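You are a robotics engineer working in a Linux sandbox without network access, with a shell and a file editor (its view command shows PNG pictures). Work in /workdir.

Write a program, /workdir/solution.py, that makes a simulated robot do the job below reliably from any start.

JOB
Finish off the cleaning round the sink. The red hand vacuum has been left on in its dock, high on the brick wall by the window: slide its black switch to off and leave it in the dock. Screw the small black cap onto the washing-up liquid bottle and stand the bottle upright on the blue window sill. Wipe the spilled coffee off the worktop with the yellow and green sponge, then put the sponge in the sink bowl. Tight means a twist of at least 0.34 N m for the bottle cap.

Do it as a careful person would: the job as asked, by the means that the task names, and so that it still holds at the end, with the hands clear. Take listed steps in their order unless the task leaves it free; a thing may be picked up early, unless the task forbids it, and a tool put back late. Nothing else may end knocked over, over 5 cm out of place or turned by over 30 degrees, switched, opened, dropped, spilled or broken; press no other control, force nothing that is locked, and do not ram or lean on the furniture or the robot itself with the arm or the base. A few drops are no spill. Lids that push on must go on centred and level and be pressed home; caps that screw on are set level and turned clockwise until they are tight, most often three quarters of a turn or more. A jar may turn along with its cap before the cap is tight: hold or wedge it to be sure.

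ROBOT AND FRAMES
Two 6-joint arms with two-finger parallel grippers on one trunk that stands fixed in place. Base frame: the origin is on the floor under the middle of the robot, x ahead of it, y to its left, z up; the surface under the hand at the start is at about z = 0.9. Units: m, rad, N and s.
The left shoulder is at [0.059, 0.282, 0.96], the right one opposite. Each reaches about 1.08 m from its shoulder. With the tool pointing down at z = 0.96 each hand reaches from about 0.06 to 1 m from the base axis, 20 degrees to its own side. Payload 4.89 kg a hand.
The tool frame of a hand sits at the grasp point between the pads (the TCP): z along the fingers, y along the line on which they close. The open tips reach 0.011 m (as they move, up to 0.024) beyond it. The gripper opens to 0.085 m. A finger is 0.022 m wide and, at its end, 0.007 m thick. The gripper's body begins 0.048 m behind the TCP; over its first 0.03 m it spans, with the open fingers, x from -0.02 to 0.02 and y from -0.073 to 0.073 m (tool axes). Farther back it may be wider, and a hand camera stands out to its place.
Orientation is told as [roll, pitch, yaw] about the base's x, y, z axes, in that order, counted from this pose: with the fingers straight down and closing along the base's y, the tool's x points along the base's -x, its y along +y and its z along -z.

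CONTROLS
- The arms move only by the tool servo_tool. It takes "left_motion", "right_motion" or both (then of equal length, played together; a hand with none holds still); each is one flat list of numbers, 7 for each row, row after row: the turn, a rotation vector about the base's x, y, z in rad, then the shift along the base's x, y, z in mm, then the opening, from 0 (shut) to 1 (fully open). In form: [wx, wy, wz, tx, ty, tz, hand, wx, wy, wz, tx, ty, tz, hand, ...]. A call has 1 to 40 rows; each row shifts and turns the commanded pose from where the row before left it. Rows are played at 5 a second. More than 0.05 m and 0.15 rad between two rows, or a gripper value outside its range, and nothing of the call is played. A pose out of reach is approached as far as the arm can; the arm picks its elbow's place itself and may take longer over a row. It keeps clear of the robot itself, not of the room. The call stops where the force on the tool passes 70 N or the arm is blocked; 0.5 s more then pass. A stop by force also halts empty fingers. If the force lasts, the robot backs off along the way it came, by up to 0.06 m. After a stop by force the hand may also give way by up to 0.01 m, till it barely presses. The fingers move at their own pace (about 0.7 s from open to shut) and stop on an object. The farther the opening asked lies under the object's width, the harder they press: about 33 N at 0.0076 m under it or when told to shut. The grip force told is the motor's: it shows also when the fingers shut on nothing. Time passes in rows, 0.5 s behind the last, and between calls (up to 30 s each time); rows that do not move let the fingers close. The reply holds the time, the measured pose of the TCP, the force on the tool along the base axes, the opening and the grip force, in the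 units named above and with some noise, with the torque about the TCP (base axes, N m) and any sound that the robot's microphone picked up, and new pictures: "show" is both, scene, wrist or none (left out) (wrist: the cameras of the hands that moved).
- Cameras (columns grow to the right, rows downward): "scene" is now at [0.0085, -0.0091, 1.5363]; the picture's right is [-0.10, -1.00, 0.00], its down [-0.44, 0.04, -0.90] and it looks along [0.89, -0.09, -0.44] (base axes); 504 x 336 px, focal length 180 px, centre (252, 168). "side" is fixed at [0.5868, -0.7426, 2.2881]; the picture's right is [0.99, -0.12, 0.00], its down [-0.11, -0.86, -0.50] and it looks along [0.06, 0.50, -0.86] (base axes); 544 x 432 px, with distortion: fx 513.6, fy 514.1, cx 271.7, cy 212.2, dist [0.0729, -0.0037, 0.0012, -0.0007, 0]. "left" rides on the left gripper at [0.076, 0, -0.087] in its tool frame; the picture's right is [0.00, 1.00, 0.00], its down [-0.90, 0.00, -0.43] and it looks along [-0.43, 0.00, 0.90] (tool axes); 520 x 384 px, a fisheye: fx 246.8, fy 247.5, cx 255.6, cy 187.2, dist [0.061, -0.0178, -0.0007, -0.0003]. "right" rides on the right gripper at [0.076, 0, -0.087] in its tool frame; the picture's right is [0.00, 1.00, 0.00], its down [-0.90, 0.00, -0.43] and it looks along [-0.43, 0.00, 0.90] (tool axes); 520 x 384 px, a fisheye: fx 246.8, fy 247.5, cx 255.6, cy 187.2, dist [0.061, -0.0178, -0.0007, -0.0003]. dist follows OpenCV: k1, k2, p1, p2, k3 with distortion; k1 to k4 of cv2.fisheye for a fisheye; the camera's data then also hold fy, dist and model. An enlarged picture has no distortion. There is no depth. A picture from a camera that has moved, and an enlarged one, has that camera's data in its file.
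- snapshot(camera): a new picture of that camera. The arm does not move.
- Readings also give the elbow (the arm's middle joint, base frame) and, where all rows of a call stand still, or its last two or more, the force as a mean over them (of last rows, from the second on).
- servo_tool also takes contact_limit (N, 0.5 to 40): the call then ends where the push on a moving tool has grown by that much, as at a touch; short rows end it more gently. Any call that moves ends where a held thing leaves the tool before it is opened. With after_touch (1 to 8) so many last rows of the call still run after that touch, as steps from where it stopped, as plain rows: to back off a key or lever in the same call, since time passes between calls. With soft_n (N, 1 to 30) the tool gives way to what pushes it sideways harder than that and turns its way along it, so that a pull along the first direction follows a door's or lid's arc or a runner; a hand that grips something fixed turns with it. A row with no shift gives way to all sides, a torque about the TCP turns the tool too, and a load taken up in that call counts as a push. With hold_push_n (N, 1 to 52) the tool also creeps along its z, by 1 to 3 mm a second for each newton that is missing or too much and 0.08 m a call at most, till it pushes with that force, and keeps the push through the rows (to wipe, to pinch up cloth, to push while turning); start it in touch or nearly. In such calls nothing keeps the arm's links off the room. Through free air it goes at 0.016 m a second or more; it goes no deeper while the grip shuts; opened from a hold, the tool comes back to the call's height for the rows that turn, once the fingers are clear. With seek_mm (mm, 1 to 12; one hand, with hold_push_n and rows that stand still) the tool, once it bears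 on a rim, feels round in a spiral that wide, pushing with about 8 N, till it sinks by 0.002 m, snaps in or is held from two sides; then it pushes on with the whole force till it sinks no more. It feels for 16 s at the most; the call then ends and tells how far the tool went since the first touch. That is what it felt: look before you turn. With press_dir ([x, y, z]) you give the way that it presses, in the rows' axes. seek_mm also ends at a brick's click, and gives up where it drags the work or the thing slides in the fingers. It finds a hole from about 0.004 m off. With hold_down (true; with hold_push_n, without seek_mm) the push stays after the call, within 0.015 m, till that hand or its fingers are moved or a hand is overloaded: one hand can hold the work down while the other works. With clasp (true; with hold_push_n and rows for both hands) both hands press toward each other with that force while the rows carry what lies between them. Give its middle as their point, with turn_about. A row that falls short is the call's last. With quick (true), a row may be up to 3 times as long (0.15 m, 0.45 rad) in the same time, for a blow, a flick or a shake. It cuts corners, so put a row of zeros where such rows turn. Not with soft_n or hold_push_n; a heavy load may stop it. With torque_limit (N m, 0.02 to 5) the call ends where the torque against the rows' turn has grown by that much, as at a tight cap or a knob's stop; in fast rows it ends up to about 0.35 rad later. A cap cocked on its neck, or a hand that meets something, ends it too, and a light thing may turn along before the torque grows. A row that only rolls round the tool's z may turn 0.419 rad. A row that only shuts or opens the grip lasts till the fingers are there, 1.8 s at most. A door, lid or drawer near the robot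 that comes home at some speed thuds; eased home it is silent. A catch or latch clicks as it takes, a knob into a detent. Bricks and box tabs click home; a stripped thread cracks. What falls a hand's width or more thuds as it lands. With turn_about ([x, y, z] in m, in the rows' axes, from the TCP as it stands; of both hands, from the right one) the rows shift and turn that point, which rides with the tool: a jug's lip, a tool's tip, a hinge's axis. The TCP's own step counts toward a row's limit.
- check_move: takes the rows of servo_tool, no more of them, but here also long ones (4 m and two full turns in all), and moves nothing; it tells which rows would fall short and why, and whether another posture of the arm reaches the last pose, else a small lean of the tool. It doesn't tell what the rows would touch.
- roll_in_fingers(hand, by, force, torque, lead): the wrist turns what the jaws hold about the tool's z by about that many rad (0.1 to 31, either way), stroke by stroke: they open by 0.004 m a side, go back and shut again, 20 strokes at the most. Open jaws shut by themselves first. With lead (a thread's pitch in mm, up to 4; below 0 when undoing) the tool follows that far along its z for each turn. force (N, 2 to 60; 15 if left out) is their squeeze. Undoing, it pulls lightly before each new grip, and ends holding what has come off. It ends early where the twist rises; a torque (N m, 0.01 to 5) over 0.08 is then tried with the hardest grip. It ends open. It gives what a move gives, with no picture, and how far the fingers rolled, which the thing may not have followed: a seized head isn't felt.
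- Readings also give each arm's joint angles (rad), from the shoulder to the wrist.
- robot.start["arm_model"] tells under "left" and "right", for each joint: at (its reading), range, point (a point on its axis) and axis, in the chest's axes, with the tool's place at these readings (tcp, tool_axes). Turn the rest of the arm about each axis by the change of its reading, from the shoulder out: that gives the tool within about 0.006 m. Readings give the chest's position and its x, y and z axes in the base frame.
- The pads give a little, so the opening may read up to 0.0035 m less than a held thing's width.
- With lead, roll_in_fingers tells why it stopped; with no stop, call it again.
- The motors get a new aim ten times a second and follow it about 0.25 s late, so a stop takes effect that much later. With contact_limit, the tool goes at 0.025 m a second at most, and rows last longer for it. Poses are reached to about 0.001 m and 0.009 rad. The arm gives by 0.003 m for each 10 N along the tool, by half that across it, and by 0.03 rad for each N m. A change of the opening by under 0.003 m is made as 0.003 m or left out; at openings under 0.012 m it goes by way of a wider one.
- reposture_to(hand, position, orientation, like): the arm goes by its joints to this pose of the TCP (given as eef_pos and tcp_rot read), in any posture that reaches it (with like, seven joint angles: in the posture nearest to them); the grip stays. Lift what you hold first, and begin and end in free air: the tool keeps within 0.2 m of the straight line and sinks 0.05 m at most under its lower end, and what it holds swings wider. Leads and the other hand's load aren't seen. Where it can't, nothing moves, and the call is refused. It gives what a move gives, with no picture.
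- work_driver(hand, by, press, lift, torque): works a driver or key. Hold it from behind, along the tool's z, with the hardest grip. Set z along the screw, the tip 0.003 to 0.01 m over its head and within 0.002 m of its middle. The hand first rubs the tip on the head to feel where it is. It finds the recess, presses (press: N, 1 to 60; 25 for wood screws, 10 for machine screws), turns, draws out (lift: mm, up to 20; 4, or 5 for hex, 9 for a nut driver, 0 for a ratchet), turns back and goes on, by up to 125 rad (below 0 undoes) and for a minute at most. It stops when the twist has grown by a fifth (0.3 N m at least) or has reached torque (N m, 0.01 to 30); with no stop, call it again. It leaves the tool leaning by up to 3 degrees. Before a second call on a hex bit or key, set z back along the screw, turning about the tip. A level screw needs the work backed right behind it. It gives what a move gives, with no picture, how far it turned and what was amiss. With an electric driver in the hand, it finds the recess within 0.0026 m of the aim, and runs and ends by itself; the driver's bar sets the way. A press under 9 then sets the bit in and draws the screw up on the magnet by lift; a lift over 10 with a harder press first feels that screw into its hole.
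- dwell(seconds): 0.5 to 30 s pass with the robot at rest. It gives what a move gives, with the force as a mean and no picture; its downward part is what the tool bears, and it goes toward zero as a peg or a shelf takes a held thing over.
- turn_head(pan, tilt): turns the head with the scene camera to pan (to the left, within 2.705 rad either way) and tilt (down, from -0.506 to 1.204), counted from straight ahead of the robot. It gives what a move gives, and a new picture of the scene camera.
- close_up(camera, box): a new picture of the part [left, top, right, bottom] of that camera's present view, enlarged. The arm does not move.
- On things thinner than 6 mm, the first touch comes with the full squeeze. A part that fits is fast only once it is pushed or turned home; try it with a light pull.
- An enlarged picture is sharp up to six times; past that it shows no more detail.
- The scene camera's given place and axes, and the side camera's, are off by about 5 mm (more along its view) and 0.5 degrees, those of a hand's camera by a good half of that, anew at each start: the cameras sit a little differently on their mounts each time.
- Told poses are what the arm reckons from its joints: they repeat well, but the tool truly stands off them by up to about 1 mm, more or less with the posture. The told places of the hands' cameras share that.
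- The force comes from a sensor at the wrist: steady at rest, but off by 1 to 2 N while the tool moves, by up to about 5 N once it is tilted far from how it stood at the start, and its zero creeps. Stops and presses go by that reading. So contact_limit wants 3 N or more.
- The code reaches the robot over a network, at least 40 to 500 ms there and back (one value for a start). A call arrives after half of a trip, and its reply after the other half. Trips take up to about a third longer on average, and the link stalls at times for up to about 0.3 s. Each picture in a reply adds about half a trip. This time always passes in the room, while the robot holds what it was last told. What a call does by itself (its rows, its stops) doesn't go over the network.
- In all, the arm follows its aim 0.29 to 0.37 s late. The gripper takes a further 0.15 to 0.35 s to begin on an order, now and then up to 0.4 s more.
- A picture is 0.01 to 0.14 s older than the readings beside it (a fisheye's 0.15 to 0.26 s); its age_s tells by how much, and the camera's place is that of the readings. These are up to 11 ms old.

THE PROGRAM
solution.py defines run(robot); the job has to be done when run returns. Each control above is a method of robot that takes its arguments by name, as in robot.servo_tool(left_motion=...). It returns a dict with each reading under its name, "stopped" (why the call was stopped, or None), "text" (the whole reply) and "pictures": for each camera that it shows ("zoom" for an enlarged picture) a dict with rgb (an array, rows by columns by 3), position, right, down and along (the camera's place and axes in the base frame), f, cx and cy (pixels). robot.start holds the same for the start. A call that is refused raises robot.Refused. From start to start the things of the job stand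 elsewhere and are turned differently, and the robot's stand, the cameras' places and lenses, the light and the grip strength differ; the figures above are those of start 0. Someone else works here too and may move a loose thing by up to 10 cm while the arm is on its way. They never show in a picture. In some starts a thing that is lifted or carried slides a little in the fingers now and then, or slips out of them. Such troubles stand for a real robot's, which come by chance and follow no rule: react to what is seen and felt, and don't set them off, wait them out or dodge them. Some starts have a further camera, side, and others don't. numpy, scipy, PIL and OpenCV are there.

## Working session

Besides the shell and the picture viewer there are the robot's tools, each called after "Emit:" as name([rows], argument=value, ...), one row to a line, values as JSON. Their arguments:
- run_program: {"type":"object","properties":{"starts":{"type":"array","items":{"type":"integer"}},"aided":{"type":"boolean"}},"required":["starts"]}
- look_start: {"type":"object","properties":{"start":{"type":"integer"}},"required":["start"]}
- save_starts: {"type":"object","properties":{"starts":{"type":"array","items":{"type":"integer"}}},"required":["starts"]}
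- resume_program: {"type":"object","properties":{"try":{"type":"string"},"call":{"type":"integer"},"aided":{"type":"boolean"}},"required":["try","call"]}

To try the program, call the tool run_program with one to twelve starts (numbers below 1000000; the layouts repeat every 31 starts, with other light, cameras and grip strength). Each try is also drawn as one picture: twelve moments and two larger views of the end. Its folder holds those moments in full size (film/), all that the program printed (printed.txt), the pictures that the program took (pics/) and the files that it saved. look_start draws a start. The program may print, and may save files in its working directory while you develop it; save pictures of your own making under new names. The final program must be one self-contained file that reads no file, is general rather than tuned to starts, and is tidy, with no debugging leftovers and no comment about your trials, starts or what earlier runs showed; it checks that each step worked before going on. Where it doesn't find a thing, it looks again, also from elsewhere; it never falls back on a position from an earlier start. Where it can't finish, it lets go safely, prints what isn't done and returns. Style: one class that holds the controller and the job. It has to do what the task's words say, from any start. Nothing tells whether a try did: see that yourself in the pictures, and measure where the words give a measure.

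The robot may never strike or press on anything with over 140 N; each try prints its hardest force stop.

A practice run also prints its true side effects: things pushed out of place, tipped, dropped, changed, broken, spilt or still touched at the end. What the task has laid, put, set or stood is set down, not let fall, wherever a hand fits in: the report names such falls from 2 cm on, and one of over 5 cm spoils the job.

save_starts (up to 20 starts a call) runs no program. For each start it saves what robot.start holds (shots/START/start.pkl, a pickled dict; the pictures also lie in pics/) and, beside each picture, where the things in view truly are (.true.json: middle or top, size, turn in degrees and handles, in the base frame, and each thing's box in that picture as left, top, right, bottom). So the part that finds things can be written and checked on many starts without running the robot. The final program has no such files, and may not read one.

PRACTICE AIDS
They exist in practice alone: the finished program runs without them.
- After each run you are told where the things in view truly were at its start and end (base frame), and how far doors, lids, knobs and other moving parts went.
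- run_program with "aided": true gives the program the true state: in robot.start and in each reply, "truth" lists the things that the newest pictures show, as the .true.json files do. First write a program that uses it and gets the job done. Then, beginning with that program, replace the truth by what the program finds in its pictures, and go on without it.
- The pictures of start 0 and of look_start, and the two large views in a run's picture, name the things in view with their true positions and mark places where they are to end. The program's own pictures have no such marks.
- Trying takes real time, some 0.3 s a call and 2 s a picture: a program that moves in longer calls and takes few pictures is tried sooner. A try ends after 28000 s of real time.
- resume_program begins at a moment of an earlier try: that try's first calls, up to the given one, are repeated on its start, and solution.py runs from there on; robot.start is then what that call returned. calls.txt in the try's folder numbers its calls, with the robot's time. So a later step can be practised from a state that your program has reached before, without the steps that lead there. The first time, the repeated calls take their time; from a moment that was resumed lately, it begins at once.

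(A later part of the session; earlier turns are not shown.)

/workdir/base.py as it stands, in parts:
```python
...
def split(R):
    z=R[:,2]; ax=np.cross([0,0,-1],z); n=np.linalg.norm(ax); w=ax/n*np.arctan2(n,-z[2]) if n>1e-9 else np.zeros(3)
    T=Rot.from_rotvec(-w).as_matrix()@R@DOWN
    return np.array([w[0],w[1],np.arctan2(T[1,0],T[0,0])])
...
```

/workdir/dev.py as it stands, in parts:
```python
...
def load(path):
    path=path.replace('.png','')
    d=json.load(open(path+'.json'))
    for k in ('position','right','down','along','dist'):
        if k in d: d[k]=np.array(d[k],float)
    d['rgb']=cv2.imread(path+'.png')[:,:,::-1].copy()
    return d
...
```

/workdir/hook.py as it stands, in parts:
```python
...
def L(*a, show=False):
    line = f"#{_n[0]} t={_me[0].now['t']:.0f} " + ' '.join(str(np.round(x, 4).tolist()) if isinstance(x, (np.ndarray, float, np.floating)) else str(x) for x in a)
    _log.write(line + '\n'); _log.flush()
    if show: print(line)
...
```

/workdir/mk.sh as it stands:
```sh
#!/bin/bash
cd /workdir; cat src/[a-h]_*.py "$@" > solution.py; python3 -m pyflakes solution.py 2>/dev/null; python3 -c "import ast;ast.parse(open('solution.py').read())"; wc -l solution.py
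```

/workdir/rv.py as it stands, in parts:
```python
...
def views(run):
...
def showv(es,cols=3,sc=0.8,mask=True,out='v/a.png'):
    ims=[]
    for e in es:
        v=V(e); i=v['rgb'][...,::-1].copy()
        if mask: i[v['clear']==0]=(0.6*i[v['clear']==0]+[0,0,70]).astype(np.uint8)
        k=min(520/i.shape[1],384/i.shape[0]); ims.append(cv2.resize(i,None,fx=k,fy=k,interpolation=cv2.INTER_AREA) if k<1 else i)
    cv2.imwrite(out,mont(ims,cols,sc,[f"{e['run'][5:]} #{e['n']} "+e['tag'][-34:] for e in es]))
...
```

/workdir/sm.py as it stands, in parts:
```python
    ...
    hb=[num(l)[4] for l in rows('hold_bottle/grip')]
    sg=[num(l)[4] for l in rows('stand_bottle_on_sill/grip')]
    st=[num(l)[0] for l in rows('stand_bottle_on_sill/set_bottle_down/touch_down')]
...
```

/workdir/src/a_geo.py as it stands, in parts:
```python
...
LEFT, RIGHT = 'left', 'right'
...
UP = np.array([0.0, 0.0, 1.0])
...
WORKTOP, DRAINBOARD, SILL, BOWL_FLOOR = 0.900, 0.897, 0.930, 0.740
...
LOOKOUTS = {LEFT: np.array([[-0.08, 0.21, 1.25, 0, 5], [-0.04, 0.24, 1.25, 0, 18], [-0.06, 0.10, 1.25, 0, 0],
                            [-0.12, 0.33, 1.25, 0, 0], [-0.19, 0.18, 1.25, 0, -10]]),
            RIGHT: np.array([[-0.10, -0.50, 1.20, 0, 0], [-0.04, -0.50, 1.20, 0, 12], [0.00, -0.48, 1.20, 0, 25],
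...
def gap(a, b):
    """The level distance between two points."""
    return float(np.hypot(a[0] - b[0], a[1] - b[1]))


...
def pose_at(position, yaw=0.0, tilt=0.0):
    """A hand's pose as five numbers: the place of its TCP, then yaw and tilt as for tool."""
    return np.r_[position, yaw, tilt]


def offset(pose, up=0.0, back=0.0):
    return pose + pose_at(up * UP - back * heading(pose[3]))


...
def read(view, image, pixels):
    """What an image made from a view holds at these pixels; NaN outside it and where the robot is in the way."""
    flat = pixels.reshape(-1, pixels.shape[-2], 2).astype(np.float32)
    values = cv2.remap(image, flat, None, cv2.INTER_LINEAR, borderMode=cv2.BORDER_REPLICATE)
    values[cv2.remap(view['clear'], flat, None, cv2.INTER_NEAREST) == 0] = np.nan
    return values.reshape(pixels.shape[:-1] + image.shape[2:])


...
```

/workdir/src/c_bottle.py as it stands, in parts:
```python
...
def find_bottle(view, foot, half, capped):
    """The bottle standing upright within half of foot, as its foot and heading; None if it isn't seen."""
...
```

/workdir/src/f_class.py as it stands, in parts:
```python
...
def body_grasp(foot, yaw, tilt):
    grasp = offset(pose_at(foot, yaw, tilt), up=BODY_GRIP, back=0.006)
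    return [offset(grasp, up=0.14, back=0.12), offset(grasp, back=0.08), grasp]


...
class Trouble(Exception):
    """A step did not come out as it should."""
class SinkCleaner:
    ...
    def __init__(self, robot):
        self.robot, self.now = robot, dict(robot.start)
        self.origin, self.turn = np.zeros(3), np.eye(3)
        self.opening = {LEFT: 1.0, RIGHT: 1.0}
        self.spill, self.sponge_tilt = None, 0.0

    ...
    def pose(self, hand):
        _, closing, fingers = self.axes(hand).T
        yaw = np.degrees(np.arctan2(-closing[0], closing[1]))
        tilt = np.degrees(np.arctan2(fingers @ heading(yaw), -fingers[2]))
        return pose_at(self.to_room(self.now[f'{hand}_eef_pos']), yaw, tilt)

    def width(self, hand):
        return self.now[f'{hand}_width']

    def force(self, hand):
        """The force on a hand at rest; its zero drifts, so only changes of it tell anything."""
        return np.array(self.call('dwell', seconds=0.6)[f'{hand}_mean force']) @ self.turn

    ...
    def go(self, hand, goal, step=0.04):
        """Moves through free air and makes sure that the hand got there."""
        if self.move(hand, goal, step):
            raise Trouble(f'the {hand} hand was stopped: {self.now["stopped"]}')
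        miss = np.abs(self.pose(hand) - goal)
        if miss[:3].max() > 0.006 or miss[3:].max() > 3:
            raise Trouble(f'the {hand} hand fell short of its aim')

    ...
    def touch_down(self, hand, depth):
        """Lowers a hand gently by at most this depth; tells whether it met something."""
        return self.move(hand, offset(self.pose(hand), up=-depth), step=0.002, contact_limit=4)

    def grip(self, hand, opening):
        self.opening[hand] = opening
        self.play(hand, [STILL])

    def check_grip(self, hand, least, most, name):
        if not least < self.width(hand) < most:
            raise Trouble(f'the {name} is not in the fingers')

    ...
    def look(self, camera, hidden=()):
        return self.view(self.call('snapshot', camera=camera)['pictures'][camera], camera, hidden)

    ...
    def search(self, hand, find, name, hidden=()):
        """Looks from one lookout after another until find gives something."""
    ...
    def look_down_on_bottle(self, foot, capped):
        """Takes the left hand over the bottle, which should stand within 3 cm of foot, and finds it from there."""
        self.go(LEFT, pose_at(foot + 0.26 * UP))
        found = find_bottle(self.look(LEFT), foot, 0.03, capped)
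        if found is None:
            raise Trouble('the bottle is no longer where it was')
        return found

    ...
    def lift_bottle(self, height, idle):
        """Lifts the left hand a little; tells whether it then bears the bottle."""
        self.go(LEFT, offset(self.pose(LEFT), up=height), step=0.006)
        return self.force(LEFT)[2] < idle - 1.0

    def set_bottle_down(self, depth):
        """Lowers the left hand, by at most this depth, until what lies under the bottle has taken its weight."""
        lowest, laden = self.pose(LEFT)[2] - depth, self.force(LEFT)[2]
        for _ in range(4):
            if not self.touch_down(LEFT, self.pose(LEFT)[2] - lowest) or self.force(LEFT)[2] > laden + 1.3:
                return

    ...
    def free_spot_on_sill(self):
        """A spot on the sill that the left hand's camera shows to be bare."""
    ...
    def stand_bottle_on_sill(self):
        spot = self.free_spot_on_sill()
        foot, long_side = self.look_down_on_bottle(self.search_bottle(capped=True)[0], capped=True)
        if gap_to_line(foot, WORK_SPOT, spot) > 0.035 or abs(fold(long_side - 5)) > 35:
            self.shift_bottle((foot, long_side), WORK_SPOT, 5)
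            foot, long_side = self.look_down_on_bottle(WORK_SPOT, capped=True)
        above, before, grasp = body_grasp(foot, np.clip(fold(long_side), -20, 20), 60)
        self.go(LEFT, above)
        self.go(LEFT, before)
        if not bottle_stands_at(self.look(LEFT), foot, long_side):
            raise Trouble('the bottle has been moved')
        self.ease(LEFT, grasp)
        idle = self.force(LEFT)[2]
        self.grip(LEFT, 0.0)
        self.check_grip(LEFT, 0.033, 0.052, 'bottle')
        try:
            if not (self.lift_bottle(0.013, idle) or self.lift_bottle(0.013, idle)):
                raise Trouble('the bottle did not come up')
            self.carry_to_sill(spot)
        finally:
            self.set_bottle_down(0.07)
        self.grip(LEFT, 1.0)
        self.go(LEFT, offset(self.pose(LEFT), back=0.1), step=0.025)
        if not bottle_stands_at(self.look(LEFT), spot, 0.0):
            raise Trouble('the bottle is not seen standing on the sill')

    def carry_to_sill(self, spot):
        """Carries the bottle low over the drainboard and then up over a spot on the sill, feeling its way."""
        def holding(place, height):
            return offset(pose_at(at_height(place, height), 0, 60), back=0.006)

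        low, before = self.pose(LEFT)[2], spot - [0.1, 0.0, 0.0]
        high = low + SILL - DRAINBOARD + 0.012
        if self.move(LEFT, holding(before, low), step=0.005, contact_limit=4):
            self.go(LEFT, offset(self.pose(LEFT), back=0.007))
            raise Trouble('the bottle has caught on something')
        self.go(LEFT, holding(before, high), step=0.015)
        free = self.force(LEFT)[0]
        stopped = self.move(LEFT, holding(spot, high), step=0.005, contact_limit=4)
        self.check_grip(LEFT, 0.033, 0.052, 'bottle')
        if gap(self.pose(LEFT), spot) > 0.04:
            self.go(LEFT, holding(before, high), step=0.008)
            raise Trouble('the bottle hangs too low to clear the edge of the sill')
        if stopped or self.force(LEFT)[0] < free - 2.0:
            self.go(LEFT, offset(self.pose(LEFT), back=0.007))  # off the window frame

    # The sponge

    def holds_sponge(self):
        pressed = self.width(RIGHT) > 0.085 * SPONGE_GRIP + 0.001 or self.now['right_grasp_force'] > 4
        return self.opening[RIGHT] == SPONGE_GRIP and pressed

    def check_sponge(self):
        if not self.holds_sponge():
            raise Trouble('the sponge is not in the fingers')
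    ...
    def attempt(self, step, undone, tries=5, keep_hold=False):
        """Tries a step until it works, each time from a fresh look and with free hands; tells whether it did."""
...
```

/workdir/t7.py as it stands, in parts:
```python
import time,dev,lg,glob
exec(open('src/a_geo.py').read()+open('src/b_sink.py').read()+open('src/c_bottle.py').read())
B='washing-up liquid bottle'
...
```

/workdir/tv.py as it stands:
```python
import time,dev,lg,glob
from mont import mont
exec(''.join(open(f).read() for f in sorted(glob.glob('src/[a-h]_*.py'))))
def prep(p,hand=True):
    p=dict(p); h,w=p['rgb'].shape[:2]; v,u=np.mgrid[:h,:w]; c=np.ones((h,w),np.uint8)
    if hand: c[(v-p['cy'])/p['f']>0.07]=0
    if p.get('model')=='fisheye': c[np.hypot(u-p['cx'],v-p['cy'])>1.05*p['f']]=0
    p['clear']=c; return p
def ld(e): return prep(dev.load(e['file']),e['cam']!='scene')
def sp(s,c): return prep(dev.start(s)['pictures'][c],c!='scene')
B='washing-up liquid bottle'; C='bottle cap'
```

```bash
cd /workdir && grep -l "did not clear" runs/*/log.txt; for r in 014_start11; do echo == $r; grep "stand_bottle_on_sill" runs/$r/log.txt | grep -v "search\|free_spot\|look_down" | sed -e 's/stand_bottle_on_sill\///' | cut -c1-150 | head -24; done; python3 - <<'E'
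import glob,re,numpy as np
# neck carries: set-down height minus grasp height
for d in sorted(glob.glob('/workdir/runs/01[4-9]_*')+glob.glob('/workdir/runs/02[01]*')):
    try: L=open(d+'/log.txt').read().split('\n')
    except: continue
    def num(l):
        a=re.findall(r'\[([^\]]*)\]',l); return [np.array([float(x) for x in s.split(',')]) for s in a[:4]]+[float(re.search(r' w ([\d.]+)',l).group(1))]
    G=[num(l) for l in L if len(l.split())>2 and l.split()[2].endswith('shift_bottle/grip')]
    S=[num(l) for l in L if len(l.split())>2 and l.split()[2].endswith('stand_bottle_on_sill/grip')]
    n=[round((b[0][2]-a[0][2])*1000) for a,b in zip(G,G[1:]) if a[4]<0.04 and b[4]>0.04]
    s=[round((b[0][2]-a[0][2]-0.033)*1000) for a,b in zip(S,S[1:]) if a[4]<0.06 and b[4]>0.06]
    print(d[14:].replace('start',''),n,s,end=' | ')
E
```

```text
runs/013_start10/log.txt
== 014_start11
#109 t=211 stand_bottle_on_sill l [-0.0186, 0.1235, 1.1664] [-0.0, -0.0] F [-0.1, 0.4, 0.0] T [-0.07, -0.02, 0.0] w 0.0853 g 0.0
#111 t=216 stand_bottle_on_sill l [-0.1173, 0.0557, 1.1264] [33.0, 57.0] F [0.8, 0.0, 0.0] T [0.03, 0.06, 0.02] w 0.0853 g 0.1 left hand out of reach,
#111 t=216 EVENT stand_bottle_on_sill ["left hand out of reach, approached as far as the arm can: row 16 (row 16: the arm would meet the robot's body;
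#112 t=217 stand_bottle_on_sill l [-0.1172, 0.0559, 1.1234] [33.0, 58.0] F [0.9, 0.7, -0.9] T [0.04, -0.03, -0.04] w 0.0853 g 0.0 left hand out of rea
#112 t=217 EVENT stand_bottle_on_sill ["left hand out of reach, approached as far as the arm can: row 1 (row 1: the arm would meet the robot's body; s
#112 t=217 TROUBLE stand_bottle_on_sill Trouble('the left hand fell short of its aim')
#120 t=231 stand_bottle_on_sill l [-0.0193, 0.1239, 1.1662] [-0.0, -0.0] F [-0.3, 0.6, -0.1] T [-0.09, -0.04, 0.02] w 0.0853 g 0.0
#122 t=236 stand_bottle_on_sill l [-0.1182, 0.0559, 1.1256] [33.0, 57.0] F [1.1, 0.5, -0.3] T [0.01, 0.07, -0.03] w 0.0853 g 0.1 left hand out of reac
#122 t=236 EVENT stand_bottle_on_sill ["left hand out of reach, approached as far as the arm can: row 16 (row 16: the arm would meet the robot's body;
#123 t=237 stand_bottle_on_sill l [-0.1175, 0.0566, 1.123] [34.0, 58.0] F [0.6, 0.1, -0.1] T [0.02, 0.03, 0.0] w 0.0853 g 0.1 left hand out of reach, 
#123 t=237 EVENT stand_bottle_on_sill ["left hand out of reach, approached as far as the arm can: row 1 (row 1: the arm would meet the robot's body; s
#123 t=237 TROUBLE stand_bottle_on_sill Trouble('the left hand fell short of its aim')
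#131 t=252 stand_bottle_on_sill l [-0.0201, 0.1244, 1.1663] [-0.0, 0.0] F [-0.1, 0.4, 0.6] T [-0.05, -0.01, -0.01] w 0.0853 g 0.0
#133 t=257 stand_bottle_on_sill l [-0.1182, 0.0552, 1.1255] [33.0, 57.0] F [1.0, 1.1, -0.6] T [-0.02, 0.01, -0.11] w 0.0853 g 0.1 left hand out of rea
#133 t=257 EVENT stand_bottle_on_sill ["left hand out of reach, approached as far as the arm can: row 16 (row 16: the arm would meet the robot's body;
#134 t=258 stand_bottle_on_sill l [-0.1176, 0.0563, 1.1205] [33.0, 57.0] F [0.7, 0.6, 0.1] T [-0.04, 0.06, -0.06] w 0.0853 g 0.1 left hand out of reac
#134 t=258 EVENT stand_bottle_on_sill ["left hand out of reach, approached as far as the arm can: row 1 (row 1: the arm would meet the robot's body; s
#134 t=258 TROUBLE stand_bottle_on_sill Trouble('the left hand fell short of its aim')
#142 t=272 stand_bottle_on_sill l [-0.0197, 0.1235, 1.1663] [0.0, 0.0] F [0.1, 0.4, -0.1] T [-0.05, 0.01, 0.0] w 0.0853 g 0.0
#144 t=277 stand_bottle_on_sill l [-0.1258, 0.0628, 1.1246] [29.0, 58.0] F [1.1, 1.0, -0.5] T [0.0, 0.03, -0.09] w 0.0853 g 0.1
#145 t=279 stand_bottle_on_sill l [-0.0936, 0.0819, 0.9827] [30.0, 60.0] F [0.7, 1.3, -0.2] T [-0.06, 0.03, -0.14] w 0.0853 g 0.0
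#147 t=282 stand_bottle_on_sill l [-0.0245, 0.1224, 0.9832] [30.0, 60.0] F [0.4, 0.5, -0.7] T [0.01, -0.05, -0.09] w 0.0853 g 0.0
#149 t=286 grip l [-0.0247, 0.1223, 0.9834] [30.0, 60.0] F [1.2, 0.7, 2.4] T [-0.02, 0.04, -0.11] w 0.0415 g 40.7
#150 t=288 lift_bottle l [-0.0246, 0.1228, 0.9957] [30.0, 60.0] F [1.0, 0.3, -2.5] T [0.03, 0.02, -0.04] w 0.0415 g 40.5
014_11 [10] [20] | 014_12 [0] [-1] | 014_13 [0] [1] | 014_14 [0] [0] | 015_29 [] [] | 016_15 [0] [-1] | 016_16 [1, 0] [0] | 016_17 [0] [0] | 016_18 [0] [-1] | 016_19 [0] [0] | 016_20 [0] [-1] | 016_21 [0] [15] | 016_22 [1] [11] | 017_23 [0] [-1] | 017_24 [0] [-1] | 017_25 [0] [6] | 017_26 [1] [0] | 017_27 [0] [0] | 017_28 [0] [-1] | 017_29 [0] [-1] | 017_30 [0] [0] | 018_1031 [0] [6] | 018_2047 [0] [-1] | 018_3063 [0] [-1] | 018_4079 [0] [-1] | 018_5095 [5] [-1] | 018_6111 [0] [6] | 018_7127 [0] [25] | 018_8143 [10] [7] | 019_16 [0] [] | 020_124 [0] [-1] | 020_125 [0] [-1] | 020_126 [0] [0] | 020_127 [0] [2] | 020_128 [-1] [0] | 020_129 [0] [0] | 020_130 [0] [2] | 020_131 [2, 0] [-1] | 020_132 [0] [15] | 020_133 [7] [-1] | 020_134 [0] [-1] | 020_7127 [0] [0] | 021_10175 [0] [-1] | 021_11191 [0] [0] | 021_12207 [0] [0] | 021_130 [0] [-1] | 021_132 [0] [6] | 021_13223 [0] [-1] | 021_14239 [0] [0] | 021_9159 [0] [0] | 
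```

```bash
cd /workdir && python3 - <<'E'
s=open('src/f_class.py').read()
def rep(a,b):
    global s
    assert s.count(a)==1,(a,s.count(a))
    s=s.replace(a,b)
rep("self.spill, self.sponge_tilt = None, 0.0","self.sill_spot, self.spill, self.sponge_tilt = None, None, 0.0")
rep("""which should stand within 3 cm of foot""","""which should stand within 5 cm of foot""")
rep("found = find_bottle(self.look(LEFT), foot, 0.03, capped)","found = find_bottle(self.look(LEFT), foot, 0.05, capped)")
rep("""        lowest, laden = self.pose(LEFT)[2] - depth, self.force(LEFT)[2]
""","""        if self.width(LEFT) < 0.008:
            return
        lowest, laden = self.pose(LEFT)[2] - depth, self.force(LEFT)[2]
""")
rep("""        spot = self.free_spot_on_sill()
""","""        if self.sill_spot is None:
            self.sill_spot = self.free_spot_on_sill()
        spot = self.sill_spot
""")
rep("if not (self.lift_bottle(0.013, idle) or self.lift_bottle(0.013, idle)):","if not self.lift_bottle(0.02, idle):")
rep("high = low + SILL - DRAINBOARD + 0.012","high = low + SILL - DRAINBOARD + 0.004")
open('src/f_class.py','w').write(s)
E
cat > dv.py <<'E'
PLAN = {0: ('low', 0.3), 1: ('low', 0.9), 2: ('high', 0.6)}
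def DEV(me):
    me.origin, me.turn = np.array([0.63, 0.048, 0.0]), np.eye(3)
    move0, n = me.move, [-1]
    def move(hand, goal, step=0.04, **o):
        if sys._getframe(1).f_code.co_name == 'carry_to_sill':
            leg = 'low' if goal[0] < 0.3 else 'high'
            if leg == 'low': n[0] += 1
            if PLAN.get(n[0], (None,))[0] == leg:
                p = me.pose(hand)
                if move0(hand, p + PLAN[n[0]][1] * (goal - p), step, **o): return True
                me.grip(hand, 0.53); me.grip(hand, 0.0); L('SLIP', leg, me.width(hand), show=True)
                if n[0] == 1:
                    me.go(hand, offset(me.pose(hand), up=0.008)); me.grip(hand, 0.53); me.grip(hand, 0.0)
        return move0(hand, goal, step, **o)
    me.move = move
    me.attempt(me.stand_bottle_on_sill, 'sill')
E
./mk.sh hook.py dv.py
```

```text
1209 solution.py
```

Emit:
resume_program(try="021_start9159", call=107, aided=true)

```text
start 9159: the program ran to its end; ended at 359 s after 100 calls; force stops 0; side effects: sponge was laid on the spill, not wiped over it; picture: runs/023_start9159/film.png
truly, at the start (base frame, m): vacuum switch middle [0.809, -0.442, 1.683], slid to 0.009 (shut 0.0, open 0.009); washing-up liquid bottle middle [0.455, 0.202, 0.985], turned -76.0 degrees; window sill top [0.974, 0.05, 0.93], turned -90.0 degrees; sponge middle [0.721, -0.502, 0.916]; sink bowl top [0.631, -0.121, 0.74], turned -90.0 degrees; bottle cap middle [0.53, 0.34, 0.907], turned -90.0 degrees; roll of freezer bags middle [0.743, 0.553, 1.255], turned -90.0 degrees; tap spout middle [0.762, 0.033, 1.148], turned to 0.0 degrees (shut -15.0, open 95.0); waste knob middle [0.468, 0.079, 0.908], turned to -0.0 degrees (shut 0.0, open 70.0);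 roll of bin bags middle [0.743, 0.602, 1.257], turned -90.0 degrees; ice cube bag box middle [0.742, 0.602, 1.295], turned 0.0 degrees; washing soda box middle [0.685, 0.684, 1.298], turned -90.0 degrees; soap pump middle [0.896, 0.496, 1.134], slid to -0.0 (shut 0.0, open 0.013)
truly, at the end (base frame, m): vacuum switch middle [0.809, -0.442, 1.674], slid to -0.0 (shut 0.0, open 0.009); washing-up liquid bottle middle [0.865, 0.251, 0.99], turned -179.0 degrees; window sill top [0.974, 0.05, 0.93], turned -90.0 degrees; sponge middle [0.721, -0.502, 0.916]; sink bowl top [0.631, -0.121, 0.74], turned -90.0 degrees; tap spout middle [0.762, 0.033, 1.148], turned to 0.0 degrees (shut -15.0, open 95.0); bottle cap middle [0.874, 0.251, 1.071], turned 100.0 degrees; waste knob middle [0.468, 0.079, 0.908], turned to -0.0 degrees (shut 0.0, open 70.0); tap lever middle [0.784, -0.007, 1.012], turned to 0.0 degrees (shut 0.0, open 30.0); soap pump middle [0.896, 0.496, 1.134], slid to -0.0 (shut 0.0, open 0.013); tap temperature collar middle [0.784, 0.01, 0.963], turned to -0.0 degrees (shut -30.0, open 45.0); washing soda box middle [0.685, 0.684, 1.298], turned -90.0 degrees; capsule lid middle [0.727, -0.682, 1.113], turned to -0.0 degrees (shut 0.0, open 95.0)
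truly, parts that move: vacuum switch slides from 0 (shut) to 9 (open) mm: 9 at the start, -0 to 9 on the way, -0 at the end; tap spout turns from -15 (shut) to 95 (open) degrees: 0 at the start, 0 to 0 on the way, 0 at the end; waste knob turns from 0 (shut) to 70 (open) degrees: -0 at the start, -0 to -0 on the way, -0 at the end; soap pump slides from 0 (shut) to 13 (open) mm: -0 at the start, -0 to -0 on the way, -0 at the end; tap lever turns from 0 (shut) to 30 (open) degrees: 0 at the start, 0 to 0 on the way, 0 at the end; tap temperature collar turns from -30 (shut) to 45 (open) degrees: -0 at the start, -0 to -0 on the way, -0 at the end; capsule lid turns from 0 (shut) to 95 (open) degrees: -0 at the start, -0 to -0 on the way, -0 at the end; right stop valve turns from 0 (shut) to 360 (open) degrees: 360 at the start, 360 to 360 on the way, 360 at the end
#17 t=224 SLIP low 0.0421
#28 t=239 TROUBLE stand_bottle_on_sill Trouble('the bottle has caught on something')
#52 t=286 SLIP low 0.0421
#66 t=304 TROUBLE stand_bottle_on_sill Trouble('the bottle has caught on something')
#81 t=328 TROUBLE stand_bottle_on_sill Trouble('the bottle was not found')
#90 t=342 EVENT stand_bottle_on_sill/look_down_on_bottle ['left hand out of reach, approached as far as the arm can: row 11 (row 11: joint 3 at its end (1 is at the shoulder); short by 0.01 m and 0.0 rad)']
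#90 t=342 TROUBLE stand_bottle_on_sill Trouble('the left hand fell short of its aim')
#97 t=354 EVENT stand_bottle_on_sill/look_down_on_bottle ['left hand out of reach, approached as far as the arm can: row 11 (row 11: joint 3 at its end (1 is at the shoulder); short by 0.006 m and 0.017 rad)']
#98 t=354 TROUBLE stand_bottle_on_sill Trouble('the bottle is no longer where it was')
Not done: sill (the bottle is no longer where it was).
#100 t=359 END
```

```bash
cd /workdir && python3 - <<'E'
s=open('src/f_class.py').read()
def rep(a,b):
    global s
    assert s.count(a)==1,(a,s.count(a))
    s=s.replace(a,b)
a=s.index("    def carry_to_sill(self, spot):"); b=s.index("    # The sponge")
s=s[:a]+'''    def carry_bottle(self, place, rise):
        """Raises the bottle and carries it level to a place, feeling its way.

        Where its foot catches on an edge, it has sunk in the fingers and is raised a little more."""
        for _ in range(4):
            self.go(LEFT, offset(self.pose(LEFT), up=rise), step=0.015)
            free = self.force(LEFT)[0]
            goal = body_grasp(place, 0, 60)[-1]
            goal[2] = self.pose(LEFT)[2]
            met = self.move(LEFT, goal, step=0.005, contact_limit=4) or self.force(LEFT)[0] < free - 2.0
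            self.check_grip(LEFT, 0.033, 0.052, 'bottle')
            arrived = gap(self.pose(LEFT), goal) < 0.03
            if met:
                self.go(LEFT, offset(self.pose(LEFT), back=0.007))
            if arrived:
                return
            rise = 0.012
        raise Trouble('the way of the bottle is blocked')

'''+s[b:]
rep("""            if not self.lift_bottle(0.02, idle):
                raise Trouble('the bottle did not come up')
            self.carry_to_sill(spot)
""","""            if not self.lift_bottle(0.02, idle):
                raise Trouble('the bottle did not come up')
            self.carry_bottle(spot - [0.1, 0.0, 0.0], 0.0)
            self.carry_bottle(spot, SILL - DRAINBOARD + 0.004)
""")
rep("""        self.go(LEFT, pose_at(foot + 0.26 * UP))
""","""        self.go(LEFT, pose_at(foot + 0.26 * UP, 0, 20 if foot[0] > 0.15 else 0))
""")
open('src/f_class.py','w').write(s)
s=open('src/a_geo.py').read()
rep("""[-0.12, 0.33, 1.25, 0, 0], [-0.19, 0.18, 1.25, 0, -10]]),""","""[-0.12, 0.33, 1.25, 0, 0], [-0.19, 0.18, 1.25, 0, -10], [0.12, 0.21, 1.25, 0, 10]]),""")
open('src/a_geo.py','w').write(s)
E
cat > dv.py <<'E'
PLAN = {0: 0.3, 2: 0.05}
def DEV(me):
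    me.origin, me.turn = np.array([0.63, 0.048, 0.0]), np.eye(3)
    move0, n = me.move, [-1]
    def move(hand, goal, step=0.04, **o):
        if sys._getframe(1).f_code.co_name == 'carry_bottle':
            n[0] += 1
            if n[0] in PLAN:
                p = me.pose(hand)
                if move0(hand, p + PLAN[n[0]] * (goal - p), step, **o): return True
                if n[0] == 2:
                    me.go(hand, offset(me.pose(hand), up=-0.02)); goal = offset(goal, up=-0.02)
                else:
                    me.grip(hand, 0.53); me.grip(hand, 0.0); L('SLIP', me.width(hand), show=True)
            if n[0] == 3: raise Trouble('test')
        return move0(hand, goal, step, **o)
    me.move = move
    me.attempt(me.stand_bottle_on_sill, 'sill')
E
./mk.sh hook.py dv.py
```

```text
1210 solution.py
```

Emit:
resume_program(try="021_start9159", call=107, aided=true)

```text
start 9159: the program ran to its end; ended at 339 s after 85 calls; force stops 0; side effects: sponge was laid on the spill, not wiped over it; picture: runs/024_start9159/film.png
truly, at the start (base frame, m): vacuum switch middle [0.809, -0.442, 1.683], slid to 0.009 (shut 0.0, open 0.009); washing-up liquid bottle middle [0.455, 0.202, 0.985], turned -76.0 degrees; window sill top [0.974, 0.05, 0.93], turned -90.0 degrees; sponge middle [0.721, -0.502, 0.916]; sink bowl top [0.631, -0.121, 0.74], turned -90.0 degrees; bottle cap middle [0.53, 0.34, 0.907], turned -90.0 degrees; roll of freezer bags middle [0.743, 0.553, 1.255], turned -90.0 degrees; tap spout middle [0.762, 0.033, 1.148], turned to 0.0 degrees (shut -15.0, open 95.0); waste knob middle [0.468, 0.079, 0.908], turned to -0.0 degrees (shut 0.0, open 70.0); roll of bin bags middle [0.743, 0.602, 1.257], turned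 -90.0 degrees; ice cube bag box middle [0.742, 0.602, 1.295], turned 0.0 degrees; washing soda box middle [0.685, 0.684, 1.298], turned -90.0 degrees; soap pump middle [0.896, 0.496, 1.134], slid to -0.0 (shut 0.0, open 0.013)
truly, at the end (base frame, m): vacuum switch middle [0.809, -0.442, 1.674], slid to -0.0 (shut 0.0, open 0.009); washing-up liquid bottle middle [0.9, 0.255, 0.988], turned -179.0 degrees; window sill top [0.974, 0.05, 0.93], turned -90.0 degrees; sponge middle [0.721, -0.502, 0.916]; sink bowl top [0.631, -0.121, 0.74], turned -90.0 degrees; tap spout middle [0.762, 0.033, 1.148], turned to 0.0 degrees (shut -15.0, open 95.0); bottle cap middle [0.9, 0.255, 1.07], turned 100.0 degrees; waste knob middle [0.468, 0.079, 0.908], turned to -0.0 degrees (shut 0.0, open 70.0); tap lever middle [0.784, -0.007, 1.012], turned to 0.0 degrees (shut 0.0, open 30.0); soap pump middle [0.896, 0.496, 1.134], slid to -0.0 (shut 0.0, open 0.013); tap temperature collar middle [0.784, 0.01, 0.963], turned to -0.0 degrees (shut -30.0, open 45.0); washing soda box middle [0.685, 0.684, 1.298], turned -90.0 degrees; capsule lid middle [0.727, -0.682, 1.113], turned to -0.0 degrees (shut 0.0, open 95.0)
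truly, parts that move: vacuum switch slides from 0 (shut) to 9 (open) mm: 9 at the start, -0 to 9 on the way, -0 at the end; tap spout turns from -15 (shut) to 95 (open) degrees: 0 at the start, 0 to 0 on the way, 0 at the end; waste knob turns from 0 (shut) to 70 (open) degrees: -0 at the start, -0 to -0 on the way, -0 at the end; soap pump slides from 0 (shut) to 13 (open) mm: -0 at the start, -0 to -0 on the way, -0 at the end; tap lever turns from 0 (shut) to 30 (open) degrees: 0 at the start, 0 to 0 on the way, 0 at the end; tap temperature collar turns from -30 (shut) to 45 (open) degrees: -0 at the start, -0 to -0 on the way, -0 at the end; capsule lid turns from 0 (shut) to 95 (open) degrees: -0 at the start, -0 to -0 on the way, -0 at the end; right stop valve turns from 0 (shut) to 360 (open) degrees: 360 at the start, 360 to 360 on the way, 360 at the end
#19 t=226 SLIP 0.0416
#36 t=259 TROUBLE stand_bottle_on_sill Trouble('test')
#53 t=287 TROUBLE stand_bottle_on_sill Trouble('the bottle was not found')
#63 t=302 TROUBLE stand_bottle_on_sill Trouble('the bottle is no longer where it was')
#69 t=310 TROUBLE stand_bottle_on_sill Trouble('the bottle is no longer where it was')
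#83 t=334 TROUBLE stand_bottle_on_sill Trouble('the bottle was not found')
Not done: sill (the bottle was not found).
#85 t=339 END
```

```bash
cd /workdir && sed -e 's/stand_bottle_on_sill\///; s/DEV\///' runs/024_start9159/log.txt | sed -n '12,90p' | grep -v "withdraw\|/force" | cut -c1-165
```

```text
#13 t=215 lift_bottle l [-0.0183, 0.1347, 1.0029] [20.0, 60.0] F [1.0, 0.8, -1.0] T [-0.1, 0.25, -0.05] w 0.0416 g 27.1
#15 t=217 carry_bottle l [-0.0183, 0.1347, 1.0027] [20.0, 60.0] F [0.9, 0.6, -1.1] T [-0.07, 0.25, -0.02] w 0.0416 g 26.9
#17 t=223 carry_bottle l [0.0563, 0.1574, 1.003] [14.0, 60.0] F [1.2, 1.3, -0.6] T [-0.13, 0.32, -0.09] w 0.0416 g 26.6
#18 t=224 carry_bottle/grip l [0.0562, 0.1576, 1.0029] [14.0, 60.0] F [1.5, 1.3, 1.1] T [-0.11, 0.3, -0.1] w 0.0453 g 0.0
#19 t=226 carry_bottle/grip l [0.0562, 0.1576, 1.0029] [14.0, 60.0] F [1.6, 1.5, 1.1] T [-0.14, 0.32, -0.09] w 0.0416 g 26.0
#19 t=226 SLIP 0.0416
#20 t=229 carry_bottle l [0.0964, 0.1686, 1.003] [11.0, 60.0] F [2.5, 0.9, 1.2] T [-0.18, 0.34, -0.13] w 0.0416 g 26.9 stopped in row 11 (left hand): the force on th
#21 t=230 carry_bottle l [0.0894, 0.1676, 1.003] [10.0, 60.0] F [2.5, 2.0, 1.0] T [-0.15, 0.32, -0.15] w 0.0416 g 26.6
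#22 t=231 carry_bottle l [0.0898, 0.1676, 1.0147] [11.0, 60.0] F [2.0, 1.5, -1.4] T [-0.11, 0.29, -0.13] w 0.0416 g 26.3
#24 t=239 carry_bottle l [0.2335, 0.2068, 1.0147] [0.0, 60.0] F [3.0, 2.2, -1.3] T [-0.15, 0.38, -0.24] w 0.0416 g 26.0
#26 t=242 carry_bottle l [0.2327, 0.2062, 1.052] [-0.0, 60.0] F [3.3, 2.4, -0.9] T [-0.16, 0.46, -0.29] w 0.0416 g 26.8
#28 t=244 carry_bottle l [0.2379, 0.2065, 1.0517] [-0.0, 60.0] F [2.8, 2.6, -1.3] T [-0.19, 0.36, -0.3] w 0.0416 g 26.5
#29 t=245 carry_bottle l [0.2379, 0.2065, 1.0318] [0.0, 60.0] F [2.8, 2.0, -0.5] T [-0.14, 0.47, -0.23] w 0.0416 g 26.6
#30 t=248 carry_bottle l [0.2678, 0.2069, 1.0338] [-0.0, 60.0] F [2.7, 2.5, 1.5] T [-0.13, 0.4, -0.27] w 0.0416 g 26.8 stopped in row 8 (left hand): the force on the
#31 t=249 carry_bottle l [0.2607, 0.2072, 1.0314] [-0.0, 60.0] F [3.2, 2.4, -1.4] T [-0.15, 0.38, -0.29] w 0.0416 g 26.0
#32 t=250 carry_bottle l [0.2611, 0.2071, 1.0439] [-0.0, 60.0] F [2.9, 2.6, -1.3] T [-0.17, 0.37, -0.32] w 0.0416 g 25.5
#35 t=258 set_bottle_down/touch_down l [0.2607, 0.2073, 1.0054] [0.0, 60.0] F [4.1, 2.1, 1.5] T [-0.18, 0.31, -0.29] w 0.0416 g 25.9 stopped in row 23 (left hand): t
#36 t=259 TROUBLE stand_bottle_on_sill Trouble('test')
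#42 t=269 search_bottle/search l [-0.0799, 0.2098, 1.25] [0.0, 5.0] F [0.1, -0.2, -0.2] T [0.03, 0.02, 0.01] w 0.0851 g 0.1
#43 t=269     find_bottle None true ([0.27, 0.207, 0.988], -179.0, 0) 1.1s
#44 t=272 search_bottle/search l [-0.0401, 0.2397, 1.2493] [0.0, 18.0] F [0.4, 0.5, 0.2] T [-0.09, 0.07, 0.0] w 0.0851 g 0.0
#45 t=272     find_bottle None true ([0.27, 0.207, 0.988], -179.0, 0) 1.0s
#46 t=275 search_bottle/search l [-0.0603, 0.1005, 1.2503] [-0.0, 0.0] F [0.1, 0.0, 0.1] T [-0.01, 0.02, 0.03] w 0.0851 g 0.1
#47 t=275     find_bottle None true ([0.27, 0.207, 0.988], -179.0, 0) 1.1s
#48 t=279 search_bottle/search l [-0.1205, 0.3296, 1.2503] [-0.0, 0.0] F [0.3, 0.3, -0.2] T [-0.02, 0.03, 0.01] w 0.0851 g 0.2
#49 t=279     find_bottle None true ([0.27, 0.207, 0.988], -179.0, 0) 1.0s
#50 t=282 search_bottle/search l [-0.1892, 0.1799, 1.25] [-0.0, -10.0] F [0.2, -0.1, -0.1] T [0.04, 0.03, 0.0] w 0.0851 g 0.1
#51 t=282     find_bottle None true ([0.27, 0.207, 0.988], -179.0, 0) 1.0s
#52 t=287 search_bottle/search l [0.1207, 0.2103, 1.2504] [-0.0, 10.0] F [0.2, 0.3, -0.2] T [-0.05, 0.01, -0.01] w 0.0851 g 0.0
#53 t=287     find_bottle None true ([0.27, 0.207, 0.988], -179.0, 0) 1.1s
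#53 t=287 TROUBLE stand_bottle_on_sill Trouble('the bottle was not found')
#56 t=292 search_bottle/search l [-0.0798, 0.21, 1.2499] [0.0, 5.0] F [0.2, 0.0, -0.2] T [0.0, 0.03, 0.0] w 0.0851 g 0.1
#57 t=292     find_bottle None true ([0.27, 0.207, 0.988], -179.0, 0) 1.2s
#58 t=295 search_bottle/search l [-0.0402, 0.2406, 1.2496] [-0.0, 18.0] F [0.3, 1.1, -0.2] T [-0.14, 0.02, -0.04] w 0.0851 g 0.1
#59 t=295     find_bottle None true ([0.27, 0.207, 0.988], -179.0, 0) 1.1s
#60 t=298 search_bottle/search l [-0.0609, 0.0994, 1.2499] [-0.0, 0.0] F [-0.2, 0.0, -0.3] T [0.0, -0.03, 0.0] w 0.0851 g 0.0
#61 t=298     find_bottle [[-0.1, 0.238, 0.897], 115] true ([0.27, 0.207, 0.988], -179.0, 0) 1.2s
#62 t=302 look_down_on_bottle l [-0.0998, 0.2385, 1.158] [-0.0, -0.0] F [-0.2, -0.2, 0.3] T [0.03, -0.04, 0.01] w 0.0851 g 0.0
#63 t=302     find_bottle None true ([0.27, 0.207, 0.988], -179.0, 0) 0.2s
#63 t=302 TROUBLE stand_bottle_on_sill Trouble('the bottle is no longer where it was')
#66 t=306 search_bottle/search l [-0.0795, 0.2099, 1.2495] [-0.0, 5.0] F [-0.3, 0.7, -0.4] T [-0.1, -0.06, 0.0] w 0.0851 g 0.0
#67 t=306     find_bottle [[0.235, 0.212, 0.897], 0] true ([0.27, 0.207, 0.988], -179.0, 0) 1.1s
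#68 t=310 look_down_on_bottle l [0.2341, 0.2121, 1.1601] [-0.0, 20.0] F [0.4, 1.0, 0.5] T [-0.16, 0.08, -0.02] w 0.0851 g 0.0
#69 t=310     find_bottle None true ([0.27, 0.207, 0.988], -179.0, 0) 0.2s
#69 t=310 TROUBLE stand_bottle_on_sill Trouble('the bottle is no longer where it was')
#72 t=316 search_bottle/search l [-0.0801, 0.2102, 1.2504] [0.0, 5.0] F [0.6, 0.5, -0.4] T [-0.08, 0.07, 0.0] w 0.0851 g 0.0
#73 t=316     find_bottle None true ([0.27, 0.207, 0.988], -179.0, 0) 1.1s
#74 t=319 search_bottle/search l [-0.0401, 0.2403, 1.2495] [-0.0, 18.0] F [0.7, 0.9, -0.2] T [-0.14, 0.09, -0.03] w 0.0851 g 0.1
#75 t=319     find_bottle None true ([0.27, 0.207, 0.988], -179.0, 0) 1.2s
#76 t=322 search_bottle/search l [-0.0607, 0.0991, 1.2495] [0.0, 0.0] F [0.0, 0.3, -0.6] T [-0.03, -0.01, 0.0] w 0.0851 g 0.1
#77 t=322     find_bottle None true ([0.27, 0.207, 0.988], -179.0, 0) 1.2s
#78 t=326 search_bottle/search l [-0.1195, 0.3304, 1.2501] [0.0, -0.0] F [0.3, -0.3, -0.3] T [0.04, 0.02, 0.01] w 0.0851 g 0.0
#79 t=326     find_bottle None true ([0.27, 0.207, 0.988], -179.0, 0) 1.0s
#80 t=330 search_bottle/search l [-0.1903, 0.18, 1.2498] [-0.0, -10.0] F [0.3, -0.4, -0.5] T [0.07, 0.04, -0.01] w 0.0851 g 0.0
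#81 t=330     find_bottle None true ([0.27, 0.207, 0.988], -179.0, 0) 1.1s
#82 t=334 search_bottle/search l [0.1205, 0.2098, 1.2502] [0.0, 10.0] F [-0.3, 0.4, 0.3] T [-0.07, -0.05, -0.01] w 0.0851 g 0.1
#83 t=334     find_bottle None true ([0.27, 0.207, 0.988], -179.0, 0) 1.1s
#83 t=334 TROUBLE stand_bottle_on_sill Trouble('the bottle was not found')
```

```bash
cd /workdir && python3 - <<'E'
s=open('src/f_class.py').read()
def rep(a,b):
    global s
    assert s.count(a)==1,(a,s.count(a))
    s=s.replace(a,b)
rep("""        self.go(LEFT, pose_at(foot + 0.26 * UP, 0, 20 if foot[0] > 0.15 else 0))
""","""        self.go(LEFT, pose_at(foot + 0.26 * UP))
""")
rep("""        for _ in range(4):
            self.go(LEFT, offset(self.pose(LEFT), up=rise), step=0.015)""","""        for _ in range(6):
            self.go(LEFT, offset(self.pose(LEFT), up=rise), step=0.015)""")
rep("""            self.check_grip(LEFT, 0.033, 0.052, 'bottle')
            arrived""","""            self.check_grip(LEFT, 0.008, 0.052, 'bottle')
            arrived""")
open('src/f_class.py','w').write(s)
s=open('src/a_geo.py').read()
rep("""[-0.19, 0.18, 1.25, 0, -10], [0.12, 0.21, 1.25, 0, 10]]),""","""[-0.19, 0.18, 1.25, 0, -10]]),""")
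open('src/a_geo.py','w').write(s)
E
cat > dv.py <<'E'
def DEV(me):
    me.origin, me.turn = np.array([0.63, 0.048, 0.0]), np.eye(3)
    move0, n = me.move, [-1]
    def move(hand, goal, step=0.04, **o):
        if sys._getframe(1).f_code.co_name == 'carry_bottle':
            n[0] += 1
            if n[0] == 1:
                p = me.pose(hand)
                if move0(hand, p + 0.25 * (goal - p), step, **o): return True
                p = me.pose(hand); me.touch_down(hand, 0.07); me.grip(hand, 0.56); me.go(hand, p, step=0.01); me.grip(hand, 0.0); L('SLIP', me.width(hand), show=True)
        return move0(hand, goal, step, **o)
    me.move = move
    me.attempt(me.stand_bottle_on_sill, 'sill', tries=1)
E
./mk.sh hook.py dv.py
```

```text
1205 solution.py
```

Emit:
resume_program(try="021_start9159", call=107, aided=true)

```text
start 9159: the program ran to its end; ended at 285 s after 48 calls; force stops 0; side effects: washing up liquid tipped; sponge was laid on the spill, not wiped over it; picture: runs/025_start9159/film.png
truly, at the start (base frame, m): vacuum switch middle [0.809, -0.442, 1.683], slid to 0.009 (shut 0.0, open 0.009); washing-up liquid bottle middle [0.455, 0.202, 0.985], turned -76.0 degrees; window sill top [0.974, 0.05, 0.93], turned -90.0 degrees; sponge middle [0.721, -0.502, 0.916]; sink bowl top [0.631, -0.121, 0.74], turned -90.0 degrees; bottle cap middle [0.53, 0.34, 0.907], turned -90.0 degrees; roll of freezer bags middle [0.743, 0.553, 1.255], turned -90.0 degrees; tap spout middle [0.762, 0.033, 1.148], turned to 0.0 degrees (shut -15.0, open 95.0); waste knob middle [0.468, 0.079, 0.908], turned to -0.0 degrees (shut 0.0, open 70.0); roll of bin bags middle [0.743, 0.602, 1.257], turned -90.0 degrees; ice cube bag box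 middle [0.742, 0.602, 1.295], turned 0.0 degrees; washing soda box middle [0.685, 0.684, 1.298], turned -90.0 degrees; soap pump middle [0.896, 0.496, 1.134], slid to -0.0 (shut 0.0, open 0.013)
truly, at the end (base frame, m): vacuum switch middle [0.809, -0.442, 1.674], slid to -0.0 (shut 0.0, open 0.009); washing-up liquid bottle middle [0.939, 0.257, 0.982], turned -173.0 degrees; window sill top [0.974, 0.05, 0.93], turned -90.0 degrees; sponge middle [0.721, -0.502, 0.916]; sink bowl top [0.631, -0.121, 0.74], turned -90.0 degrees; tap spout middle [0.762, 0.033, 1.148], turned to 0.0 degrees (shut -15.0, open 95.0); waste knob middle [0.468, 0.079, 0.908], turned to -0.0 degrees (shut 0.0, open 70.0); tap lever middle [0.784, -0.007, 1.012], turned to 0.0 degrees (shut 0.0, open 30.0); soap pump middle [0.896, 0.496, 1.134], slid to -0.0 (shut 0.0, open 0.013); tap temperature collar middle [0.784, 0.01, 0.963], turned to -0.0 degrees (shut -30.0, open 45.0); capsule lid middle [0.727, -0.682, 1.113], turned to -0.0 degrees (shut 0.0, open 95.0); washing soda box middle [0.685, 0.684, 1.298], turned -90.0 degrees
truly, parts that move: vacuum switch slides from 0 (shut) to 9 (open) mm: 9 at the start, -0 to 9 on the way, -0 at the end; tap spout turns from -15 (shut) to 95 (open) degrees: 0 at the start, 0 to 0 on the way, 0 at the end; waste knob turns from 0 (shut) to 70 (open) degrees: -0 at the start, -0 to -0 on the way, -0 at the end; soap pump slides from 0 (shut) to 13 (open) mm: -0 at the start, -0 to -0 on the way, -0 at the end; tap lever turns from 0 (shut) to 30 (open) degrees: 0 at the start, 0 to 0 on the way, 0 at the end; tap temperature collar turns from -30 (shut) to 45 (open) degrees: -0 at the start, -0 to -0 on the way, -0 at the end; capsule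 lid turns from 0 (shut) to 95 (open) degrees: -0 at the start, -0 to -0 on the way, -0 at the end; right stop valve turns from 0 (shut) to 360 (open) degrees: 360 at the start, 360 to 360 on the way, 360 at the end
#26 t=250 SLIP 0.04
#48 t=285 END
```

```bash
cd /workdir && sed -e 's/stand_bottle_on_sill\///; s/DEV\///' runs/025_start9159/log.txt | sed -n '12,90p' | grep -v "withdraw\|/force" | cut -c1-165
```

```text
#13 t=216 lift_bottle l [-0.0201, 0.1349, 1.0029] [20.0, 60.0] F [1.4, 0.7, -1.2] T [-0.08, 0.27, -0.01] w 0.0416 g 26.6
#15 t=218 carry_bottle l [-0.0201, 0.1349, 1.0029] [20.0, 60.0] F [1.4, 1.1, -1.1] T [-0.11, 0.28, -0.06] w 0.0416 g 26.9
#17 t=225 carry_bottle l [0.1067, 0.1726, 1.0033] [10.0, 60.0] F [1.9, 1.4, -1.0] T [-0.13, 0.33, -0.14] w 0.0416 g 27.1
#18 t=231 carry_bottle l [0.2335, 0.2105, 1.0029] [0.0, 60.0] F [2.8, 2.6, -1.0] T [-0.18, 0.38, -0.3] w 0.0416 g 26.8
#20 t=234 carry_bottle l [0.2335, 0.2099, 1.04] [0.0, 60.0] F [3.1, 2.0, -1.5] T [-0.12, 0.35, -0.25] w 0.0416 g 26.7
#22 t=237 carry_bottle l [0.2581, 0.2098, 1.04] [0.0, 60.0] F [2.8, 2.6, -0.9] T [-0.18, 0.43, -0.3] w 0.0416 g 26.8
#23 t=244 carry_bottle/touch_down l [0.2581, 0.2098, 0.9856] [0.0, 60.0] F [3.0, 2.0, 1.7] T [-0.15, 0.46, -0.24] w 0.0416 g 26.7 stopped in row 32 (left hand): the 
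#24 t=246 carry_bottle/grip l [0.2582, 0.2098, 0.9857] [0.0, 60.0] F [2.9, 2.1, 1.2] T [-0.14, 0.41, -0.23] w 0.0476 g 0.2
#25 t=248 carry_bottle l [0.2582, 0.2097, 1.0397] [0.0, 60.0] F [2.9, 2.1, 0.5] T [-0.14, 0.33, -0.25] w 0.0476 g 0.1
#26 t=250 carry_bottle/grip l [0.2582, 0.2097, 1.0398] [0.0, 60.0] F [2.8, 2.3, 0.4] T [-0.17, 0.31, -0.27] w 0.04 g 26.9
#26 t=250 SLIP 0.04
#27 t=252 carry_bottle l [0.2681, 0.2096, 1.0421] [0.0, 61.0] F [3.1, 2.5, 2.7] T [-0.2, 0.22, -0.31] w 0.0396 g 25.8 stopped in row 4 (left hand): the force on the 
#28 t=252 carry_bottle l [0.2607, 0.2097, 1.0412] [0.0, 61.0] F [3.1, 1.9, 3.1] T [-0.2, 0.18, -0.27] w 0.0396 g 25.7
#29 t=254 carry_bottle l [0.2612, 0.2095, 1.0513] [0.0, 60.0] F [2.7, 2.3, -1.4] T [-0.16, 0.35, -0.28] w 0.0396 g 25.7
#31 t=259 carry_bottle l [0.3322, 0.2084, 1.052] [0.0, 60.0] F [1.3, 1.8, -0.2] T [-0.24, 0.45, -0.26] w 0.0373 g 24.5
#34 t=264 set_bottle_down/touch_down l [0.3314, 0.208, 1.0378] [0.0, 61.0] F [0.9, 2.7, 0.3] T [-0.16, 0.44, -0.27] w 0.0363 g 22.7 stopped in row 9 (left hand): the
#36 t=267 set_bottle_down/touch_down l [0.3314, 0.2083, 1.038] [0.0, 61.0] F [1.9, 1.9, -0.3] T [-0.15, 0.43, -0.22] w 0.0361 g 22.2 stopped in row 3 (left hand): th
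#38 t=269 set_bottle_down/touch_down l [0.3312, 0.2083, 1.0375] [0.0, 60.0] F [1.1, 2.5, 0.2] T [-0.13, 0.36, -0.28] w 0.0361 g 21.9 stopped in row 3 (left hand): th
#40 t=272 set_bottle_down/touch_down l [0.3313, 0.2081, 1.0381] [0.0, 60.0] F [0.7, 2.4, -0.1] T [-0.16, 0.48, -0.26] w 0.0361 g 21.6 stopped in row 3 (left hand): t
#42 t=275 grip l [0.3326, 0.2083, 1.0382] [0.0, 60.0] F [2.8, 1.9, 0.8] T [-0.15, 0.35, -0.22] w 0.0851 g 0.0
#43 t=277 stand_bottle_on_sill l [0.2327, 0.2085, 1.0384] [0.0, 60.0] F [3.1, 2.2, 0.7] T [-0.15, 0.36, -0.26] w 0.0851 g 0.1
#44 t=277     bottle_stands_at True true ([0.309, 0.209, 0.982], -173.0, 47) 0.0s
#44 t=277 OK stand_bottle_on_sill
#48 t=285 END
```

```bash
cd /workdir && cat > t15.py <<'E'
from rv import *
es=[]
for r in ['021_start9159','021_start130','021_start11191','021_start14239','020_start132']:
    E=[e for e in views(r) if e['tag'].endswith('stand_bottle_on_sill/look')]
    es.append(E[-1])
import json
log=json.load(open('runs/025_start9159/log.json')); fs=[f for f in sorted(glob.glob('runs/025_start9159/pics/*.json')) if '.true' not in f]
e=log[-1]; e['file']=fs[-1][:-5]; e['run']='runs/025'; es.append(e)
showv(es,3,1.0,mask=False)
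E
python3 t15.py
```

```text
(no output)
```

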